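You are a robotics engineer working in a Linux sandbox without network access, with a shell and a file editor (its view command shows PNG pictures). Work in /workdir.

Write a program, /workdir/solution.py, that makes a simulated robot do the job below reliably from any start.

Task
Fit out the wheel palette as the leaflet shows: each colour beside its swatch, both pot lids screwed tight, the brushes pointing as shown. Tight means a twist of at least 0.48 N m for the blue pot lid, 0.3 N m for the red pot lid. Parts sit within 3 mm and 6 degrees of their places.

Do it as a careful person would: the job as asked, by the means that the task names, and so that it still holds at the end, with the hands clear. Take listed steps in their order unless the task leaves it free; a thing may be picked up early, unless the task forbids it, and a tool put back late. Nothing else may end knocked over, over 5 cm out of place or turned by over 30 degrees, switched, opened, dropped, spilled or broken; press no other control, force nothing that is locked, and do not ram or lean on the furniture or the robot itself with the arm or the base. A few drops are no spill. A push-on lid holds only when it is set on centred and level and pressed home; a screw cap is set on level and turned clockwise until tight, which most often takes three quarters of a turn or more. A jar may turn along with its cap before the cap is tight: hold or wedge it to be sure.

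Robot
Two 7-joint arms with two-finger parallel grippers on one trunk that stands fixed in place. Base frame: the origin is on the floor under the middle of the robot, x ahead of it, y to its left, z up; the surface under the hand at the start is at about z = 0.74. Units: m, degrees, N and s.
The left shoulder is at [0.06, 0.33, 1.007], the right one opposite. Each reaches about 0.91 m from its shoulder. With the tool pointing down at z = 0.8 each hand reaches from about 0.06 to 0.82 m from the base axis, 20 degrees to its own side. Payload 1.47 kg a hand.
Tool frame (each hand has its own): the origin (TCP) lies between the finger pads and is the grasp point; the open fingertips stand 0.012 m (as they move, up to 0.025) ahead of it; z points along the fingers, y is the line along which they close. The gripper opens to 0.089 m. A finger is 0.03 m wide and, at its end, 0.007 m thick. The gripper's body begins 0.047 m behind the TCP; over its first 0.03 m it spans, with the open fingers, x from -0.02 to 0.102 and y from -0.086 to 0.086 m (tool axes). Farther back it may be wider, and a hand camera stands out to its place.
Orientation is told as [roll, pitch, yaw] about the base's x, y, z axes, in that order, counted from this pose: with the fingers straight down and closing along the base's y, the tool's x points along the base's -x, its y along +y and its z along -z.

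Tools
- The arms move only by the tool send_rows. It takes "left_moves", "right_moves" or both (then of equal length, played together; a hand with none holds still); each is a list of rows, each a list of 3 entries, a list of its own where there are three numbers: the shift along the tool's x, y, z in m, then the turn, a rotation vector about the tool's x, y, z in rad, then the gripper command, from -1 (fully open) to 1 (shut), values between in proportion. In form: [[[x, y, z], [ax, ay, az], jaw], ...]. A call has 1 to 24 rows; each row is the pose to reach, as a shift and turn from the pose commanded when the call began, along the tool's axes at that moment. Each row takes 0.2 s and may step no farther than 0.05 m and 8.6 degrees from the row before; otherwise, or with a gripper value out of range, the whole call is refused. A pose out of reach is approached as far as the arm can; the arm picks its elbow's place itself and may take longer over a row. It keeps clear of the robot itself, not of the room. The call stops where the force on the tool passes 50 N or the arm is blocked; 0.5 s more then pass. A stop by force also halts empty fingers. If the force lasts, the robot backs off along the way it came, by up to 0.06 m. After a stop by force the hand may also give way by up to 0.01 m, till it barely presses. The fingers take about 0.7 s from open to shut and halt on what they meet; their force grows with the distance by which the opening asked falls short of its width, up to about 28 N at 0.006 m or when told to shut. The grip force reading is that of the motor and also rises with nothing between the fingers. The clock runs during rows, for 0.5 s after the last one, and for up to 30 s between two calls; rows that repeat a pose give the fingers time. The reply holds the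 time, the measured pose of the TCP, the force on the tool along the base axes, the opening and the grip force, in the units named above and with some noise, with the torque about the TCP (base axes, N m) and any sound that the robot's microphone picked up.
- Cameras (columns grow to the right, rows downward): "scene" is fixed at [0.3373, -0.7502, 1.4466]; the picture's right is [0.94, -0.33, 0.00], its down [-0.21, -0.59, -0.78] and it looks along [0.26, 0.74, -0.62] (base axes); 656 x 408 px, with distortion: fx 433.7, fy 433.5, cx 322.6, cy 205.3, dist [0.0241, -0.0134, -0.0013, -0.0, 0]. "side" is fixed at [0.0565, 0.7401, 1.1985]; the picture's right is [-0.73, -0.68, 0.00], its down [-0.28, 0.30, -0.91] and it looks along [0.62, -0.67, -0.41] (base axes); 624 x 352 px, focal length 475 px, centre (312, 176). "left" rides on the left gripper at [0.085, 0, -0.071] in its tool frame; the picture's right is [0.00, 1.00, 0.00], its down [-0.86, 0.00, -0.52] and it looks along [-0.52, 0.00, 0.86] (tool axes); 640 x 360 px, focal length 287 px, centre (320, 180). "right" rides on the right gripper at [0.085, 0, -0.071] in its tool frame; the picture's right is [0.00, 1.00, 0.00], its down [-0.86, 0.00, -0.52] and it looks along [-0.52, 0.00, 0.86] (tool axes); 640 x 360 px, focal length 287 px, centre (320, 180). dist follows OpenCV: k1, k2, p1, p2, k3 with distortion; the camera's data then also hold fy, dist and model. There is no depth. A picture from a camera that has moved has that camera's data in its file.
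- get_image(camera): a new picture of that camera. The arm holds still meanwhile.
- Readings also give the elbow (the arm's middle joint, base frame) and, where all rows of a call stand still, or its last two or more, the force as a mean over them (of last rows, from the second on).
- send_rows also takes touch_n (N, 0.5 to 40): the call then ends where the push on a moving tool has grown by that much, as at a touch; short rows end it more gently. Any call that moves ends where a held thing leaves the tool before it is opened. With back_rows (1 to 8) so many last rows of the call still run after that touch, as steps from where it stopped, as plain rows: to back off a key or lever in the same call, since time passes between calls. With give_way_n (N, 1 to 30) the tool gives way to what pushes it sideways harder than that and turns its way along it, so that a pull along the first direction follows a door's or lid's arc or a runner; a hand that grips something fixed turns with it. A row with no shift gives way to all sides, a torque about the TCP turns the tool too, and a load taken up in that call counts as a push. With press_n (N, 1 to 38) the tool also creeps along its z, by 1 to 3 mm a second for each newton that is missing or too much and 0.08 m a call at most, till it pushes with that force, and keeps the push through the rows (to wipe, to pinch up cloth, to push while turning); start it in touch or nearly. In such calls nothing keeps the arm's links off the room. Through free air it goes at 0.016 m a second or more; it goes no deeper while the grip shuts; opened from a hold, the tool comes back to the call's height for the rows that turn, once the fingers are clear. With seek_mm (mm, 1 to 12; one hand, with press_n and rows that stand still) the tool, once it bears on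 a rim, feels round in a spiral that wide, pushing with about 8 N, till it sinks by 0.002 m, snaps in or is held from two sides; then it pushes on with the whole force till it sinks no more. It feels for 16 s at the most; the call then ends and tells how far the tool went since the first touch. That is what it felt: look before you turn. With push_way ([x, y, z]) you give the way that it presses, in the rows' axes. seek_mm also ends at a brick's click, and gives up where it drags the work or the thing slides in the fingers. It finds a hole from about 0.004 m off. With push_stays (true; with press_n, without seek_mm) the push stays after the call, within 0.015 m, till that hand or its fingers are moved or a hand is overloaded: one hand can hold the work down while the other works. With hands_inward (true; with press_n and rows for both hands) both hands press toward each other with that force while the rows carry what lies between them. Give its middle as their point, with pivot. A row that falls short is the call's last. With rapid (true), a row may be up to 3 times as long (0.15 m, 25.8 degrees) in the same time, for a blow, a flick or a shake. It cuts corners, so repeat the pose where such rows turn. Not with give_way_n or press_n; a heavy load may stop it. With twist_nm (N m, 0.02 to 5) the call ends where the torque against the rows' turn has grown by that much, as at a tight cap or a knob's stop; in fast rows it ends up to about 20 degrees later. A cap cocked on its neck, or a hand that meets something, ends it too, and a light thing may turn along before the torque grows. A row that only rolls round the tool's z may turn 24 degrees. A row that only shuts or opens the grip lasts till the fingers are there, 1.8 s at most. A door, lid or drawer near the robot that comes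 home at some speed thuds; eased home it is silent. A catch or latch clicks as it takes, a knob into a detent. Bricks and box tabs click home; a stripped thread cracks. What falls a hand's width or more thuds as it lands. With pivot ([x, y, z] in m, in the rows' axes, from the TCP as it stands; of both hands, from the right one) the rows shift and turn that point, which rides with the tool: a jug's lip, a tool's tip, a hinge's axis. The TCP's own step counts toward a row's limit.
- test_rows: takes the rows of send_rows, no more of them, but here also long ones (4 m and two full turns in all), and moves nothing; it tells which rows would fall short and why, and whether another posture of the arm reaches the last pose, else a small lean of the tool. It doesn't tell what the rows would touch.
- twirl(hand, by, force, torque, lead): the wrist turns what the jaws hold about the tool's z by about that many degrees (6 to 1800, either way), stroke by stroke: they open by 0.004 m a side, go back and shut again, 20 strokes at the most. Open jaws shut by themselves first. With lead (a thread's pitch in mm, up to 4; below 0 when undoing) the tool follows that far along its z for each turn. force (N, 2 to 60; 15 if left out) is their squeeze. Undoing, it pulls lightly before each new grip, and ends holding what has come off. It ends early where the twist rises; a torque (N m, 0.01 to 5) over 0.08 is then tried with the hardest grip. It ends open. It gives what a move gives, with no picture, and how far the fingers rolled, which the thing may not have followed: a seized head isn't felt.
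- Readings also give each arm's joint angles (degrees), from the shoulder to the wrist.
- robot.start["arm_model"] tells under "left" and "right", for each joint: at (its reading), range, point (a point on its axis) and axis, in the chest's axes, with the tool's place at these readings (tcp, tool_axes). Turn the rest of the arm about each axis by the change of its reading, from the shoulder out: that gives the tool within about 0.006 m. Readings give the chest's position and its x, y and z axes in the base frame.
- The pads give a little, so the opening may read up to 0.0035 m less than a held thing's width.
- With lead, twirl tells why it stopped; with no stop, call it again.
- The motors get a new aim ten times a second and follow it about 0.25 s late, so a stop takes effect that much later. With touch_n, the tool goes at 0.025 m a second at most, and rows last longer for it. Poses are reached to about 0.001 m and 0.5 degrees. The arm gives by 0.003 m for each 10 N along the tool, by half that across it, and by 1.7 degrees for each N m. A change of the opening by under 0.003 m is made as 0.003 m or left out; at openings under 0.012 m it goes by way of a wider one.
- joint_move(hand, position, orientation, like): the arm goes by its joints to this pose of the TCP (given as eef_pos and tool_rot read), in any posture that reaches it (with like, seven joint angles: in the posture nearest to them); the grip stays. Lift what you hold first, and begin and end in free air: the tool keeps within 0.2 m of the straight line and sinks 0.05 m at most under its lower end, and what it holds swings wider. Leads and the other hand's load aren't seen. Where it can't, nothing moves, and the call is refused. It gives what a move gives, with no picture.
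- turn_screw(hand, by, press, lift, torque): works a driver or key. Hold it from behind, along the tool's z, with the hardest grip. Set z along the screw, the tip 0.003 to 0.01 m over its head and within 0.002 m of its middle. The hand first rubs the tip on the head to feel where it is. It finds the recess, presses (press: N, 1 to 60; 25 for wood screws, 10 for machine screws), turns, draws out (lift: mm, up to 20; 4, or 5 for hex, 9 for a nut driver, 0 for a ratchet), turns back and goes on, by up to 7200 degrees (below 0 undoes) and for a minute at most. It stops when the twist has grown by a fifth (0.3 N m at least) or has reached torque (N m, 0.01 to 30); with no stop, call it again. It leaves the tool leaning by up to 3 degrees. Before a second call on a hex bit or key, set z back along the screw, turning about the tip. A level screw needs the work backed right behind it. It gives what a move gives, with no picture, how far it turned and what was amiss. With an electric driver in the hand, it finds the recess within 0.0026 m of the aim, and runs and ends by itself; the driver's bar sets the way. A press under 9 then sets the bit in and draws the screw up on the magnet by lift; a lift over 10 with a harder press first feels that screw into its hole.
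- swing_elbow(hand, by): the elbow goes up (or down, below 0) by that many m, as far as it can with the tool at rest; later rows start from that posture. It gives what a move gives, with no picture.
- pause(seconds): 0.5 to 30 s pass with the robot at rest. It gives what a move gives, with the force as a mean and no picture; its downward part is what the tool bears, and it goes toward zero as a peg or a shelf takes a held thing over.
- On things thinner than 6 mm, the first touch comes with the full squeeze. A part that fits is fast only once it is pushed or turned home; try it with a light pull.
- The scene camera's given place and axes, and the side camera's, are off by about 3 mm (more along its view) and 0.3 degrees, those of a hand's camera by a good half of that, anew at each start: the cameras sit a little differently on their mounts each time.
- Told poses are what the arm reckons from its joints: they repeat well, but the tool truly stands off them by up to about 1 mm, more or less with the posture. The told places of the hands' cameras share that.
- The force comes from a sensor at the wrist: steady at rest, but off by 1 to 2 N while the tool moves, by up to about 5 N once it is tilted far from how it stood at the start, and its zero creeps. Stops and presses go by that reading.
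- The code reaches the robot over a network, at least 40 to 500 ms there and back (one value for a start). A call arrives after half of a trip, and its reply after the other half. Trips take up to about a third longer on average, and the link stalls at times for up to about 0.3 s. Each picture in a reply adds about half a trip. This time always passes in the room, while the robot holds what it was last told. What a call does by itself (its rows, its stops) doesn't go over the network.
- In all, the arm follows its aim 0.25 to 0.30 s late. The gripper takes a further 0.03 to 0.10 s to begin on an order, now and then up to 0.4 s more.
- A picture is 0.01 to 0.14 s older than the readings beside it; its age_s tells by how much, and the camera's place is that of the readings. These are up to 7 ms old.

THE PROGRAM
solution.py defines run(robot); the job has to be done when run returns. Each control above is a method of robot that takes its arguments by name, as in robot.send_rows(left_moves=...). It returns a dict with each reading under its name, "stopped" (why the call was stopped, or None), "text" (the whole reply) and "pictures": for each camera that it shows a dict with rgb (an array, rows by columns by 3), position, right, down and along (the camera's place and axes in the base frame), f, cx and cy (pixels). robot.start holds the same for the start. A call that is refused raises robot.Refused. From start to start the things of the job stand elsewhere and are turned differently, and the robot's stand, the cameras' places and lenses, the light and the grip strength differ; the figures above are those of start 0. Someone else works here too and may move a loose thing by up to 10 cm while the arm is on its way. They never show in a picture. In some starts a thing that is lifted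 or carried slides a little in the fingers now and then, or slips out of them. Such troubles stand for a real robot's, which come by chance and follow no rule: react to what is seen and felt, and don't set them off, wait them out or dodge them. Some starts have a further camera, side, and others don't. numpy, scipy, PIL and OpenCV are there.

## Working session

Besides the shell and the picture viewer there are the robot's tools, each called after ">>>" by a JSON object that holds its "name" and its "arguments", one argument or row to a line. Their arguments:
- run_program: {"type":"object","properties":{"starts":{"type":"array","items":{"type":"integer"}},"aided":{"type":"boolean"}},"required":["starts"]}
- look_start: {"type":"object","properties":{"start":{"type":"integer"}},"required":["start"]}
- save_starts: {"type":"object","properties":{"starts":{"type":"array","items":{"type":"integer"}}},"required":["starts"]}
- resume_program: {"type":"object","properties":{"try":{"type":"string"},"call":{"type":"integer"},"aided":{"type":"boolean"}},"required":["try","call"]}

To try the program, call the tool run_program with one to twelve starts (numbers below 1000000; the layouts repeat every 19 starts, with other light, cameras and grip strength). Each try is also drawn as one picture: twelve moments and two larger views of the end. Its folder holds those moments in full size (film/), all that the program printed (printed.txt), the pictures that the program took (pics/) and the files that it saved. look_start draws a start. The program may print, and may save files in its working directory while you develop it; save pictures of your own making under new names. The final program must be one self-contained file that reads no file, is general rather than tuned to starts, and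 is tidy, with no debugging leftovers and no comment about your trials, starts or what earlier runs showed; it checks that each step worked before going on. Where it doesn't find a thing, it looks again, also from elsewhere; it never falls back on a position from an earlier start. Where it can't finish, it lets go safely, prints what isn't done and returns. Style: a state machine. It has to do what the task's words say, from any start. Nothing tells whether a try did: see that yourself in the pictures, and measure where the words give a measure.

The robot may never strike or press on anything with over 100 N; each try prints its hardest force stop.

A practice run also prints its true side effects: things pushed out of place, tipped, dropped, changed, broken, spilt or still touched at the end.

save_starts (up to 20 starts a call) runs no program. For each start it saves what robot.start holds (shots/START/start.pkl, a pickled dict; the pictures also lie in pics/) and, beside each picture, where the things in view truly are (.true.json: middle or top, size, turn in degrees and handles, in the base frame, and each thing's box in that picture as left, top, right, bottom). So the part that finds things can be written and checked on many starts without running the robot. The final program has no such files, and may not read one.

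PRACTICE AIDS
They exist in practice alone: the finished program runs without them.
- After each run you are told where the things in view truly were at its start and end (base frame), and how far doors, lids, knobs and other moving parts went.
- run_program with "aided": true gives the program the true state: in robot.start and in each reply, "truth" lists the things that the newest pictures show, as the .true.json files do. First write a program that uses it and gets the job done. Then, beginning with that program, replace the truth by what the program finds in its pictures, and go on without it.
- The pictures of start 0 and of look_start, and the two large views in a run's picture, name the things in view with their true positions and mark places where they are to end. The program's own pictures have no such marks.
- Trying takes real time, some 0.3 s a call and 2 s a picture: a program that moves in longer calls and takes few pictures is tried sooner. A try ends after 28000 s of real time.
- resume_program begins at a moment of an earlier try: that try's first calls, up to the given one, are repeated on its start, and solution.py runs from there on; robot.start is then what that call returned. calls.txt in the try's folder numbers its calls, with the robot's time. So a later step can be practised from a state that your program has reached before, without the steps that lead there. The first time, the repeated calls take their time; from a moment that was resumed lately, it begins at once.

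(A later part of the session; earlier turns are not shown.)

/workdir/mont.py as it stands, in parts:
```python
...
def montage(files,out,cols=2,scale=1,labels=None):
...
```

```bash
cd /workdir; ls; cat runs/009_start0/printed.txt | cut -c1-400
```

```text
col.py
f2.py
fitpal.py
geo.py
kin.py
lib0.py
mont.py
ov.py
pics
q0.json
q1.json
runs
shots
solution.py
start0
truth.py
v
go [ 0.3 -0.6  1. ] 3.6 [0.3003, -0.5991, 1.0003] [0.0, 0.0, -70.0] F [0.0, -0.2, -0.1] M [0.04, 0.0, 0.0] w 0.0888 0.1 j7 -131.5  
go [0.572  0.199  0.8246] 6.2 [0.5722, 0.1993, 0.8243] [0.1, -0.1, 10.0] F [0.2, 0.3, 0.2] M [-0.05, 0.01, 0.01] w 0.0464 0.0 j7 -162.1  
go [0.572  0.199  0.7806] 9.0 [0.5717, 0.1991, 0.781] [0.0, -0.1, 10.0] F [-0.1, -0.2, -0.3] M [0.04, -0.03, 0.0] w 0.0464 0.1 j7 -164.3  
go [0.572  0.199  0.7806] 10.3 [0.5716, 0.1992, 0.7811] [0.0, -0.1, 10.0] F [0.1, -0.3, -0.1] M [0.07, 0.01, 0.0] w 0.03 27.6 j7 -164.3  
go [0.572  0.199  0.8246] 11.6 [0.5715, 0.1992, 0.8241] [0.1, 0.0, 10.0] F [0.1, 0.3, 0.1] M [-0.05, 0.02, -0.01] w 0.03 28.1 j7 -162.4  
go [0.623  0.1406 0.8246] 12.7 [0.6231, 0.141, 0.8245] [0.1, -0.1, 10.0] F [-0.4, 0.2, -0.2] M [-0.02, -0.07, 0.0] w 0.03 27.6 j7 -158.1  
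go [0.623  0.1406 0.8036] 14.0 [0.6225, 0.1408, 0.8032] [0.1, 0.0, 10.0] F [-0.5, 0.0, 0.1] M [0.0, -0.09, 0.0] w 0.03 28.2 j7 -159.2  
offset (0, 0)
go [0.623  0.1406 0.7916] 16.1 [0.6232, 0.1406, 0.7949] [0.0, -0.1, 10.0] F [-0.5, 0.0, 0.8] M [0.0, -0.06, 0.01] w 0.03 27.6 j7 -159.3 stopped in row 5 (left hand): the force on the tool changed by as much as was asked; the commanded pose now lies on the row's line, as far along as the tool got {'stopped in row 5 (left hand)': "the force on the tool changed by as much as was asked; the commanded 
go [0.623  0.1406 0.8036] 17.0 [0.6228, 0.1408, 0.8033] [0.1, 0.0, 10.0] F [-0.2, -0.4, -0.2] M [0.07, -0.02, 0.0] w 0.03 27.8 j7 -159.1  
go [0.6237 0.1406 0.8036] 18.4 [0.6241, 0.1403, 0.8031] [0.0, 0.0, 10.0] F [-0.2, 0.1, -0.6] M [0.0, -0.03, 0.0] w 0.03 28.0 j7 -159.1  
offset (0.7, 0)
go [0.6237 0.1406 0.7916] 20.0 [0.6241, 0.1406, 0.7994] [0.1, 0.0, 10.0] F [-0.3, 0.0, -0.1] M [0.02, 0.0, 0.01] w 0.03 27.8 j7 -159.1 stopped in row 5 (left hand): the force on the tool changed by as much as was asked; the commanded pose now lies on the row's line, as far along as the tool got {'stopped in row 5 (left hand)': "the force on the tool changed by as much as was asked; the commanded p
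go [0.6237 0.1406 0.8036] 20.9 [0.624, 0.1404, 0.804] [0.0, -0.1, 10.0] F [-0.2, -0.1, 0.1] M [0.02, -0.03, -0.01] w 0.03 27.4 j7 -159.0  
go [0.6223 0.1406 0.8036] 22.3 [0.6224, 0.14, 0.8034] [0.0, -0.1, 10.0] F [0.3, 0.1, 0.1] M [-0.02, 0.04, 0.01] w 0.03 28.1 j7 -158.9  
offset (-0.7, 0)
go [0.6223 0.1406 0.7916] 24.0 [0.6226, 0.1403, 0.7949] [0.0, -0.1, 10.0] F [-1.1, 0.1, 4.5] M [0.06, 0.07, 0.0] w 0.03 28.3 j7 -159.0  
go [0.6223 0.1406 0.8036] 25.1 [0.6221, 0.1404, 0.8041] [0.1, 0.0, 10.0] F [-0.1, 0.2, 0.3] M [-0.04, -0.03, 0.01] w 0.03 27.9 j7 -158.7  
go [0.6242 0.1406 0.8036] 26.4 [0.6243, 0.1408, 0.8041] [0.0, -0.1, 10.0] F [-0.4, 0.1, 0.1] M [-0.01, -0.06, 0.0] w 0.03 27.7 j7 -158.8  
offset (1.2, 0)
go [0.6242 0.1406 0.7916] 28.1 [0.6242, 0.1407, 0.7997] [0.0, 0.0, 10.0] F [-0.7, 0.4, -0.1] M [-0.07, -0.02, 0.0] w 0.03 27.7 j7 -158.8 stopped in row 5 (left hand): the force on the tool changed by as much as was asked; the commanded pose now lies on the row's line, as far along as the tool got {'stopped in row 5 (left hand)': "the force on the tool changed by as much as was asked; the commanded
go [0.6242 0.1406 0.8036] 29.0 [0.6244, 0.1409, 0.8041] [0.0, -0.1, 10.0] F [0.1, -0.1, -0.3] M [0.01, 0.01, -0.01] w 0.03 28.3 j7 -158.7  
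go [0.6218 0.1406 0.8036] 30.3 [0.6218, 0.1403, 0.8036] [0.0, -0.1, 10.0] F [-0.2, 0.1, -0.3] M [-0.02, -0.04, 0.0] w 0.03 28.0 j7 -158.5  
offset (-1.2, 0)
go [0.6218 0.1406 0.7916] 32.1 [0.6226, 0.14, 0.7951] [0.0, -0.1, 10.0] F [-0.2, 0.5, 4.6] M [0.03, 0.05, -0.01] w 0.03 27.9 j7 -158.7  
go [0.6218 0.1406 0.8036] 33.0 [0.6213, 0.1407, 0.8033] [0.1, 0.0, 10.0] F [-0.1, 0.2, -0.3] M [-0.02, -0.02, -0.01] w 0.03 27.4 j7 -158.4  
go [0.623  0.1418 0.8036] 34.3 [0.6229, 0.1412, 0.8032] [0.0, -0.1, 10.0] F [0.2, -0.4, -0.3] M [0.07, 0.02, 0.0] w 0.03 28.0 j7 -158.5  
offset (0, 1.2)
go [0.623  0.1418 0.7916] 36.0 [0.623, 0.1407, 0.7991] [0.1, 0.0, 10.0] F [-0.6, 0.5, 0.2] M [-0.07, -0.04, 0.01] w 0.03 27.2 j7 -158.4 stopped in row 5 (left hand): the force on the tool changed by as much as was asked; the commanded pose now lies on the row's line, as far along as the tool got {'stopped in row 5 (left hand)': "the force on the tool changed by as much as was asked; the commanded 
go [0.623  0.1418 0.8036] 36.9 [0.6233, 0.1423, 0.8035] [0.0, -0.1, 10.0] F [0.0, -0.4, -0.2] M [0.05, -0.01, 0.0] w 0.03 27.6 j7 -158.4  
go [0.623  0.1394 0.8036] 38.3 [0.6227, 0.14, 0.8031] [0.0, -0.1, 10.0] F [0.0, -0.2, -0.3] M [0.04, -0.02, -0.01] w 0.03 27.8 j7 -158.2  
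offset (0, -1.2)
go [0.623  0.1394 0.7916] 40.0 [0.6231, 0.1396, 0.7998] [0.1, 0.0, 10.0] F [-0.9, 0.1, -0.1] M [0.05, -0.03, 0.0] w 0.03 27.9 j7 -158.1 stopped in row 5 (left hand): the force on the tool changed by as much as was asked; the commanded pose now lies on the row's line, as far along as the tool got {'stopped in row 5 (left hand)': "the force on the tool changed by as much as was asked; the commanded 
go [0.623  0.1394 0.8036] 40.9 [0.623, 0.1391, 0.8038] [0.0, 0.0, 10.0] F [-0.2, -0.1, -0.5] M [0.01, -0.02, 0.0] w 0.03 27.6 j7 -158.0  
go [0.623  0.1426 0.8036] 42.3 [0.6233, 0.1422, 0.8041] [0.0, -0.1, 10.0] F [0.2, -0.2, -0.5] M [0.04, 0.02, 0.0] w 0.03 27.7 j7 -158.3  
offset (0, 2)
go [0.623  0.1426 0.7916] 43.8 [0.6229, 0.1421, 0.7998] [0.0, 0.0, 10.0] F [-0.7, -0.1, -0.2] M [-0.02, -0.05, 0.0] w 0.03 27.3 j7 -158.2 stopped in row 4 (left hand): the force on the tool changed by as much as was asked; the commanded pose now lies on the row's line, as far along as the tool got {'stopped in row 4 (left hand)': "the force on the tool changed by as much as was asked; the commande
go [0.623  0.1426 0.8036] 44.8 [0.623, 0.1426, 0.8033] [0.0, 0.0, 10.0] F [-0.1, -0.1, -0.2] M [0.02, -0.01, -0.01] w 0.03 27.5 j7 -158.2  
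go [0.625  0.1406 0.8036] 46.1 [0.6248, 0.1407, 0.8034] [0.0, 0.0, 10.0] F [-0.3, 0.1, -0.1] M [0.0, -0.04, -0.01] w 0.03 27.2 j7 -158.1  
offset (2, 0)
go [0.625  0.1406 0.7916] 47.7 [0.6244, 0.1405, 0.8002] [0.1, 0.0, 10.0] F [-0.7, 0.1, 0.1] M [-0.01, -0.03, 0.0] w 0.03 27.6 j7 -158.0 stopped in row 4 (left hand): the force on the tool changed by as much as was asked; the commanded pose now lies on the row's line, as far along as the tool got {'stopped in row 4 (left hand)': "the force on the tool changed by as much as was asked; the commanded 
go [0.625  0.1406 0.8002] 51.0 [0.6227, 0.1408, 0.7949] [0.0, -0.1, 10.0] F [0.4, -0.1, 0.6] M [0.03, 0.08, 0.0] w 0.03 27.8 j7 -157.9 stopped in row 4 (left hand): it sank and bears again, or is held from two sides; the commanded pose is now the measured one {'the left tool went since the first touch': [-0.002, 0.0005, -0.0056], 'stopped in row 4 (left hand)': 'it sank and bears again, or is held
go [0.6227 0.1408 0.7949] 52.4 [0.6228, 0.1407, 0.7948] [0.0, -0.1, 10.0] F [0.5, -0.1, 0.2] M [0.02, 0.06, 0.0] w 0.0356 0.1 j7 -157.9  
go [0.623  0.1406 0.8346] 53.7 [0.6231, 0.1407, 0.8346] [0.0, -0.1, 10.0] F [-0.2, 0.4, 0.3] M [-0.05, -0.03, 0.0] w 0.0356 0.0 j7 -157.0  
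go [0.687  0.402  0.8246] 57.2 [0.6871, 0.4023, 0.8243] [0.1, 0.0, 90.1] F [0.0, -0.1, -0.2] M [0.02, -0.01, 0.0] w 0.0464 0.0 j7 -110.0  
go [0.687  0.402  0.7766] 60.2 [0.6877, 0.4021, 0.7771] [0.1, 0.0, 90.1] F [0.1, -0.2, -0.2] M [0.03, 0.01, 0.0] w 0.0464 0.0 j7 -110.8  
go [0.687  0.402  0.7766] 61.3 [0.6877, 0.4021, 0.777] [0.1, 0.0, 90.1] F [0.2, -0.1, 0.1] M [0.03, 0.0, 0.01] w 0.0296 27.6 j7 -110.8  
go [0.687  0.402  0.8246] 62.7 [0.6868, 0.4023, 0.8242] [0.2, 0.0, 90.1] F [-0.1, 0.4, -0.4] M [-0.04, 0.0, 0.01] w 0.0296 28.2 j7 -109.4  
go [0.52   0.3    0.8246] 64.9 [0.5202, 0.2995, 0.8247] [0.1, 0.0, 90.1] F [0.2, 0.2, -0.4] M [-0.03, 0.03, 0.0] w 0.0296 27.9 j7 -94.7  
go [0.52   0.3    0.7746] 67.9 [0.52, 0.3007, 0.7847] [0.1, 0.0, 90.1] F [-0.2, 0.4, 0.6] M [0.01, 0.0, 0.01] w 0.0296 28.3 j7 -99.7 stopped in row 2 (left hand): the force on the tool changed by as much as was asked; the commanded pose now lies on the row's line, as far along as the tool got {'stopped in row 2 (left hand)': "the force on the tool changed by as much as was asked; the commanded pos
go [0.52   0.3    0.7847] 69.0 [0.52, 0.3007, 0.7847] [0.1, 0.0, 90.0] F [0.0, 0.3, 0.1] M [-0.04, 0.0, 0.01] w 0.0444 0.1 j7 -99.7  
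go [0.52   0.3    0.8246] 70.4 [0.5199, 0.3002, 0.8243] [0.1, 0.0, 90.1] F [-0.1, 0.1, -0.3] M [-0.02, -0.01, 0.0] w 0.0444 0.1 j7 -95.2  
go [0.76   0.33   0.8246] 73.8 [0.7602, 0.3302, 0.8247] [0.2, 0.0, 10.0] F [0.1, 0.3, -0.4] M [-0.03, 0.02, -0.01] w 0.0444 0.1 j7 -174.6  
[6.5, 58.7, -13.5, 52.1, 12.0, 70.4, -174.6]
go [0.77   0.33   0.8246] 75.2 [0.7702, 0.33, 0.8249] [0.2, 0.0, 10.0] F [-0.1, 0.3, 0.0] M [-0.04, -0.02, 0.0] w 0.0444 0.0 j7 -173.9  
[5.4, 63.1, -13.0, 44.0, 11.8, 73.9, -173.9]
go [0.778  0.33   0.8246] 76.5 [0.7777, 0.3301, 0.8248] [0.3, 0.1, 10.0] F [-0.1, -0.3, 0.2] M [0.05, -0.02, 0.0] w 0.0444 0.1 j7 -173.1  
[4.0, 68.3, -12.6, 34.2, 11.7, 78.3, -173.1]
go [0.79   0.33   0.8246] 78.3 [0.7816, 0.3294, 0.8249] [0.2, 0.0, 10.1] F [0.0, 0.3, -0.7] M [-0.06, 0.01, 0.01] w 0.0444 0.1 j7 -172.0  
[2.4, 74.2, -11.4, 23.1, 10.8, 83.1, -172.0]
go [0.8037 0.3289 0.8238] 80.7 [0.7959, 0.3288, 0.8237] [0.0, -15.2, 10.2] F [0.0, 0.0, -0.4] M [0.0, -0.01, 0.0] w 0.0444 0.0 j7 -171.0  
[6.2, 52.3, -8.5, 67.9, 5.0, 45.3, -171.0]
go [0.8187 0.3289 0.8238] 82.0 [0.81, 0.3291, 0.8233] [0.0, -15.2, 10.2] F [-0.1, 0.3, -0.3] M [-0.04, -0.02, -0.02] w 0.0444 0.1 j7 -170.8  
[5.4, 56.4, -8.2, 60.6, 4.9, 48.5, -170.8]
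go [0.8337 0.3289 0.8238] 83.3 [0.826, 0.3292, 0.8238] [0.0, -15.2, 10.2] F [0.2, 0.1, 0.0] M [-0.01, 0.02, 0.01] w 0.0444 0.1 j7 -170.5  
[4.5, 61.7, -7.8, 50.8, 4.7, 52.9, -170.5]
go [0.7527 0.2761 0.8238] 85.0 [0.7441, 0.2765, 0.8239] [0.2, -15.3, 7.9] F [0.1, -0.2, -0.2] M [0.03, 0.0, 0.02] w 0.0444 0.0 j7 -166.1  
go [0.7527 0.2761 0.7813] 87.8 [0.7444, 0.2764, 0.7812] [0.2, -15.2, 7.9] F [0.1, -0.1, -0.2] M [0.01, 0.0, 0.0] w 0.0444 0.1 j7 -165.5  
go [0.7527 0.2761 0.7813] 89.1 [0.7443, 0.2763, 0.7813] [0.2, -15.2, 7.9] F [0.2, 0.0, -0.2] M [0.0, 0.02, 0.0] w 0.0296 27.7 j7 -165.6  
go [0.7527 0.2761 0.8338] 90.7 [0.7441, 0.2767, 0.8333] [0.2, -15.1, 7.9] F [0.2, 0.3, -0.7] M [-0.05, 0.01, 0.0] w 0.0296 27.5 j7 -165.4  
go [ 0.6583 -0.0127  0.8303] 92.9 [0.6503, -0.0129, 0.8299] [0.0, -15.1, -15.2] F [-0.4, 0.5, -0.2] M [-0.08, -0.07, -0.02] w 0.0296 28.1 j7 -159.0  
go [ 0.6583 -0.0127  0.8073] 94.3 [0.6502, -0.0125, 0.8072] [0.1, -15.1, -15.1] F [-0.1, 0.3, -0.3] M [-0.06, -0.02, -0.02] w 0.0296 28.8 j7 -158.4  
go [ 0.6583 -0.0127  0.7923] 96.4 [0.6508, -0.0117, 0.8002] [0.2, -15.0, -15.0] F [-0.7, 1.6, 0.2] M [0.06, -0.03, 0.03] w 0.0296 28.1 j7 -158.1 stopped in row 5 (left hand): the force on the tool changed by as much as was asked; the commanded pose now lies on the row's line, as far along as the tool got {'stopped in row 5 (left hand)': "the force on the tool changed by as much as was asked; the c
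go [ 0.6583 -0.0127  0.8002] 97.6 [0.6505, -0.0128, 0.8001] [0.2, -15.0, -15.0] F [-0.3, 0.1, -0.6] M [-0.03, -0.07, 0.0] w 0.0356 0.0 j7 -158.0  
go [ 0.6583 -0.0127  0.8353] 98.9 [0.6501, -0.0121, 0.8359] [0.2, -15.1, -15.0] F [-0.3, 0.1, -0.1] M [-0.01, -0.06, 0.0] w 0.0356 0.0 j7 -158.3  
```

```bash
cd /workdir; cat lib0.py; cat geo.py; cat mont.py; cat kin.py; cat truth.py; cat solution.py
```

```text
import numpy as np, cv2, pickle
from scipy.spatial.transform import Rotation as Rot
R0=np.diag([-1.,1.,-1.])
def rpy(r,p,y): return Rot.from_euler('xyz',[r,p,y],degrees=True).as_matrix()@R0
def J(w): return float(np.clip(1-2*w/0.0888,-1,1))
def tip(w): return 0.012+0.055*(np.sqrt(1-((w/2-0.0089)/0.055)**2)-0.7643)
class Bot:
    def __init__(s,robot):
        s.r=robot; s.last=robot.start; s.jaw={'left':-1.,'right':-1.}; s.cmd={h:s.pose(h) for h in s.jaw}
    def pose(s,h):
        return np.array(s.last[h+'_eef_pos']), rpy(*s.last[h+'_tool_rot'])
    def show(s,h,tag=''):
        l=s.last
        extra={k:v for k,v in l.items() if not (k.startswith(('left','right','chest')) or k in('text','time_s','stopped','pictures','truth'))}
        print(tag,l['time_s'],l[h+'_eef_pos'],l[h+'_tool_rot'],'F',l[h+'_ft_force'],'M',l[h+'_moment'],'w',l[h+'_width'],l[h+'_finger_force'],'j7',l[h+'_joint angles'][6],(l['stopped'] or '')[:200],extra or '')
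    def go(s,h,p,R=None,jaw=None,step=0.045,astep=8.0,hold=0,**kw):
        p=np.array(p,float)
        for it in range(6):
            p0,Rc=s.cmd[h]
            if R is None: R=Rc
            if jaw is not None: s.jaw[h]=jaw
            d=Rc.T@(p-p0); w=Rot.from_matrix(Rc.T@R).as_rotvec()
            n=int(max(1,np.ceil(np.linalg.norm(d)/step),np.ceil(np.degrees(np.linalg.norm(w))/astep)))
            m=min(n,24)
            rows=[[list(d*min(k,n)/n),list(w*min(k,n)/n),s.jaw[h]] for k in range(1,min(n+hold,24)+1)]
            s.last=s.r.send_rows(**{h+'_moves':rows},**kw)
            s.cmd[h]=(p0+Rc@d*m/n,Rc@Rot.from_rotvec(w*m/n).as_matrix())
            if s.last['stopped']:
                k=np.clip((s.pose(h)[0]-p0)@Rc@d/(d@d+1e-12),0,1)
                s.cmd[h]=(p0+Rc@d*k,Rc@Rot.from_rotvec(w*k).as_matrix())
            if n<=24 or s.last['stopped']: break
        s.show(h,'go %s'%np.round(p,4))
        return s.last
    def grip(s,h,w): return s.go(h,*s.cmd[h],jaw=J(w))
    def pause(s,h,t=0.5):
        s.last=s.r.pause(seconds=t); s.show(h,'pause')
    def pic(s,c):
        r=s.r.get_image(camera=c)
        return r
import json,cv2,numpy as np
def load(png):
    d=json.load(open(png[:-4]+'.json'))
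    d['rgb']=cv2.imread(png)[:,:,::-1].copy()
    return d
class Cam:
    def __init__(s,d):
        s.p=np.array(d['position'],float)
        R=np.array([d['right'],d['down'],d['along']],float).T
        u,_,vt=np.linalg.svd(R); s.R=u@vt
        s.f=d['f'];s.cx=d['cx'];s.cy=d['cy'];s.rgb=d['rgb']
    def proj(s,P):
        q=(np.asarray(P)-s.p)@s.R
        return np.stack([s.f*q[...,0]/q[...,2]+s.cx-.5,s.f*q[...,1]/q[...,2]+s.cy-.5],-1)
    def ray(s,uv):
        uv=np.asarray(uv,float)
        return np.stack([(uv[...,0]+.5-s.cx)/s.f,(uv[...,1]+.5-s.cy)/s.f,np.ones(uv.shape[:-1])],-1)@s.R.T
    def hit(s,uv,z):
        r=s.ray(uv); return s.p+r*((z-s.p[2])/r[...,2])[...,None]
def ortho(c,x0,x1,y0,y1,z,res):
    # image: up=+x, right=-y
    xs=np.arange(x1,x0,-res);ys=np.arange(y1,y0,-res)
    X,Y=np.meshgrid(xs,ys,indexing='ij')
    uv=c.proj(np.stack([X,Y,np.full_like(X,z)],-1)).astype(np.float32)
    return cv2.remap(c.rgb,uv[...,0],uv[...,1],cv2.INTER_CUBIC)
import sys,cv2,numpy as np
def montage(files,out,cols=2,scale=1,labels=None):
    ims=[cv2.imread(f) if isinstance(f,str) else f for f in files]
    ims=[cv2.resize(i,None,fx=scale,fy=scale,interpolation=cv2.INTER_CUBIC) for i in ims]
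    h=max(i.shape[0] for i in ims);w=max(i.shape[1] for i in ims)
    rows=(len(ims)+cols-1)//cols
    M=np.zeros((rows*h,cols*w,3),np.uint8)
    for k,i in enumerate(ims):
        i=i.copy()
        cv2.putText(i,str(labels[k] if labels else k),(5,18),0,0.6,(0,255,255),2)
        M[k//cols*h:k//cols*h+i.shape[0],k%cols*w:k%cols*w+i.shape[1]]=i
    cv2.imwrite(out,M)
import numpy as np,pickle
from scipy.spatial.transform import Rotation as Rot
st=pickle.load(open('/workdir/shots/0/start.pkl','rb'))
def fk(h,q,m=None):
    m=st['arm_model'][h]
    R=np.eye(3);t=np.zeros(3);P=[];A=[]
    for p,a,q0,qq in zip(m['point'],m['axis'],m['at'],q):
        a=np.array(a);a=a/np.linalg.norm(a);p=np.array(p)
        P.append(R@p+t);A.append(R@a)
        Rj=Rot.from_rotvec(a*np.radians(qq-q0)).as_matrix()
        t=R@(p-Rj@p)+t;R=R@Rj
    c=np.array(st['chest position'])
    return R@m['tcp']+t+c,R@np.array(m['tool_axes']).T,np.array(P)+c,np.array(A)
if __name__=='__main__':
    np.set_printoptions(precision=4,suppress=True)
    for h in('left','right'):
        p,R,P,A=fk(h,[0]*7);print(p,R,P,A,sep='\n')
    print(fk('right',[42.1, 49.2, -9.3, 67.5, 7.6, 63.9, -147.1])[:2])
import json,glob
def truth(s):
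    d={}
    for f in glob.glob(f'shots/{s}/pics/*.true.json'):
        for t in json.load(open(f))['things']:
            d[t['name']]=t
    return d
if __name__=='__main__':
    import pickle
    for s in range(19):
        d=truth(s)
        st=pickle.load(open(f'shots/{s}/start.pkl','rb'))
        print('==',s,st['left_eef_pos'],st['left_tool_rot'],st['right_eef_pos'],st['right_tool_rot'],st['chest position'],list(st['pictures']),[ (p['f'],p['rgb'].shape) for p in st['pictures'].values()])
        for n,t in d.items():
            if 'cake' in n and t['tilt']==0: continue
            print('   ',n,t['centre'],t['size'],t['yaw'],t['tilt'],t['foot_top_z'],[k for k in t if k not in('name','centre','size','yaw','tilt','foot_top_z','box')])
import numpy as np, cv2, pickle
from scipy.spatial.transform import Rotation as Rot
R0=np.diag([-1.,1.,-1.])
def rpy(r,p,y): return Rot.from_euler('xyz',[r,p,y],degrees=True).as_matrix()@R0
def J(w): return float(np.clip(1-2*w/0.0888,-1,1))
def tip(w): return 0.012+0.055*(np.sqrt(1-((w/2-0.0089)/0.055)**2)-0.7643)
class Bot:
    def __init__(s,robot):
        s.r=robot; s.last=robot.start; s.jaw={'left':-1.,'right':-1.}; s.cmd={h:s.pose(h) for h in s.jaw}
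    def pose(s,h):
        return np.array(s.last[h+'_eef_pos']), rpy(*s.last[h+'_tool_rot'])
    def show(s,h,tag=''):
        l=s.last
        extra={k:v for k,v in l.items() if not (k.startswith(('left','right','chest')) or k in('text','time_s','stopped','pictures','truth'))}
        print(tag,l['time_s'],l[h+'_eef_pos'],l[h+'_tool_rot'],'F',l[h+'_ft_force'],'M',l[h+'_moment'],'w',l[h+'_width'],l[h+'_finger_force'],'j7',l[h+'_joint angles'][6],(l['stopped'] or '')[:200],extra or '')
    def go(s,h,p,R=None,jaw=None,step=0.045,astep=8.0,hold=0,**kw):
        p=np.array(p,float)
        for it in range(6):
            p0,Rc=s.cmd[h]
            if R is None: R=Rc
            if jaw is not None: s.jaw[h]=jaw
            d=Rc.T@(p-p0); w=Rot.from_matrix(Rc.T@R).as_rotvec()
            n=int(max(1,np.ceil(np.linalg.norm(d)/step),np.ceil(np.degrees(np.linalg.norm(w))/astep)))
            m=min(n,24)
            rows=[[list(d*min(k,n)/n),list(w*min(k,n)/n),s.jaw[h]] for k in range(1,min(n+hold,24)+1)]
            s.last=s.r.send_rows(**{h+'_moves':rows},**kw)
            s.cmd[h]=(p0+Rc@d*m/n,Rc@Rot.from_rotvec(w*m/n).as_matrix())
            if s.last['stopped']:
                k=np.clip((s.pose(h)[0]-p0)@Rc@d/(d@d+1e-12),0,1)
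                s.cmd[h]=(p0+Rc@d*k,Rc@Rot.from_rotvec(w*k).as_matrix())
            if n<=24 or s.last['stopped']: break
        s.show(h,'go %s'%np.round(p,4))
        return s.last
    def grip(s,h,w): return s.go(h,*s.cmd[h],jaw=J(w))
    def pause(s,h,t=0.5):
        s.last=s.r.pause(seconds=t); s.show(h,'pause')
    def pic(s,c):
        r=s.r.get_image(camera=c)
        return r
def run(robot):
    b=Bot(robot);h='left'
    b.go('right',[0.3,-0.6,1.0],rpy(0,0,-70))
    def lean(c,t,y,w=0.03): # tcp for fingertip centre c
        R=rpy(0,-t,y); return np.array(c)-R[:,2]*tip(w),R
    b.go(h,*lean([0.572,0.199,0.80],0,10),jaw=J(0.046),hold=2); b.pic(h)
    b.go(h,*lean([0.572,0.199,0.748+0.008],0,10),touch_n=5); b.grip(h,0); b.pic(h)
    b.go(h,*lean([0.572,0.199,0.80],0,10))
    W=np.array([0.623,0.1406,0.762+0.008])
    b.go(h,*lean(W+[0,0,0.03],0,10))
    for d in [(0,0),(.7,0),(-.7,0),(1.2,0),(-1.2,0),(0,1.2),(0,-1.2),(0,2),(2,0)]:
        o=np.array([*d,0])*1e-3
        b.go(h,*lean(W+o+[0,0,0.009],0,10),hold=2)
        print('offset',d)
        b.go(h,*lean(W+o+[0,0,-0.003],0,10),touch_n=6,step=0.003)
        if d!=(2,0): b.go(h,*lean(W+o+[0,0,0.009],0,10))
    b.pic(h)
    b.go(h,*b.cmd[h],hold=3,press_n=8,seek_mm=3); b.cmd[h]=b.pose(h); b.pic(h)
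    b.grip(h,0.036)
    b.go(h,*lean(W+[0,0,0.04],0,10),hold=2); b.pic(h)
    # tilted cake, at the mat's left edge: closing along x
    b.go(h,*lean([0.687,0.402,0.80],0,90),jaw=J(0.046),hold=2); b.pic(h)
    b.go(h,*lean([0.687,0.402,0.752],0,90),touch_n=5); b.grip(h,0); b.pic(h)
    b.go(h,*lean([0.687,0.402,0.80],0,90))
    b.go(h,*lean([0.52,0.30,0.80],0,90),hold=2); b.pic(h)
    b.go(h,*lean([0.52,0.30,0.75],0,90),touch_n=3); b.grip(h,0.044)
    b.go(h,*lean([0.52,0.30,0.80],0,90),hold=2); b.pic(h)
    # reach
    for x,t in[(0.76,0),(0.77,0),(0.778,0),(0.79,0),(0.81,15),(0.825,15),(0.84,15)]:
        b.go(h,*lean([x,0.33,0.80],t,10),hold=2); print(b.last['left_joint angles'])
    b.go(h,*lean([0.759,0.277,0.80],15,8),hold=2); b.pic(h)
    b.go(h,*lean([0.759,0.277,0.748+0.0095],15,8),touch_n=5); b.grip(h,0); b.pic(h)
    b.go(h,*lean([0.759,0.277,0.81],15,8))
    W=np.array([0.623+0.0415,-0.0004+0.058-0.0719,0.762+0.0095])
    b.go(h,*lean(W+[0,0,0.035],15,-15))
    b.go(h,*lean(W+[0,0,0.012],15,-15),hold=2); b.pic(h)
    b.go(h,*lean(W+[0,0,-0.003],15,-15),touch_n=6,step=0.003); b.grip(h,0.036)
    b.go(h,*lean(W+[0,0,0.04],15,-15),hold=2); b.pic(h)
```

```bash
cd /workdir; ls runs runs/009_start0/pics; python -c "
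import mont,glob
f=sorted(glob.glob('runs/009_start0/pics/*left.png'))
print(f)
mont.montage(f[1:],'v/m.png',cols=3,scale=0.9)
"
```

```text
runs:
002_start0
003_start0
004_start0
005_start0
006_start0
009_start0

runs/009_start0/pics:
000_left.json
000_left.png
000_right.json
000_right.png
000_scene.json
000_scene.png
000_side.json
000_side.png
004_left.json
004_left.png
007_left.json
007_left.png
043_left.json
043_left.png
045_left.json
045_left.png
049_left.json
049_left.png
052_left.json
052_left.png
055_left.json
055_left.png
059_left.json
059_left.png
064_left.json
064_left.png
075_left.json
075_left.png
079_left.json
079_left.png
084_left.json
084_left.png
089_left.json
089_left.png
['runs/009_start0/pics/000_left.png', 'runs/009_start0/pics/004_left.png', 'runs/009_start0/pics/007_left.png', 'runs/009_start0/pics/043_left.png', 'runs/009_start0/pics/045_left.png', 'runs/009_start0/pics/049_left.png', 'runs/009_start0/pics/052_left.png', 'runs/009_start0/pics/055_left.png', 'runs/009_start0/pics/059_left.png', 'runs/009_start0/pics/064_left.png', 'runs/009_start0/pics/075_left.png', 'runs/009_start0/pics/079_left.png', 'runs/009_start0/pics/084_left.png', 'runs/009_start0/pics/089_left.png']
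```

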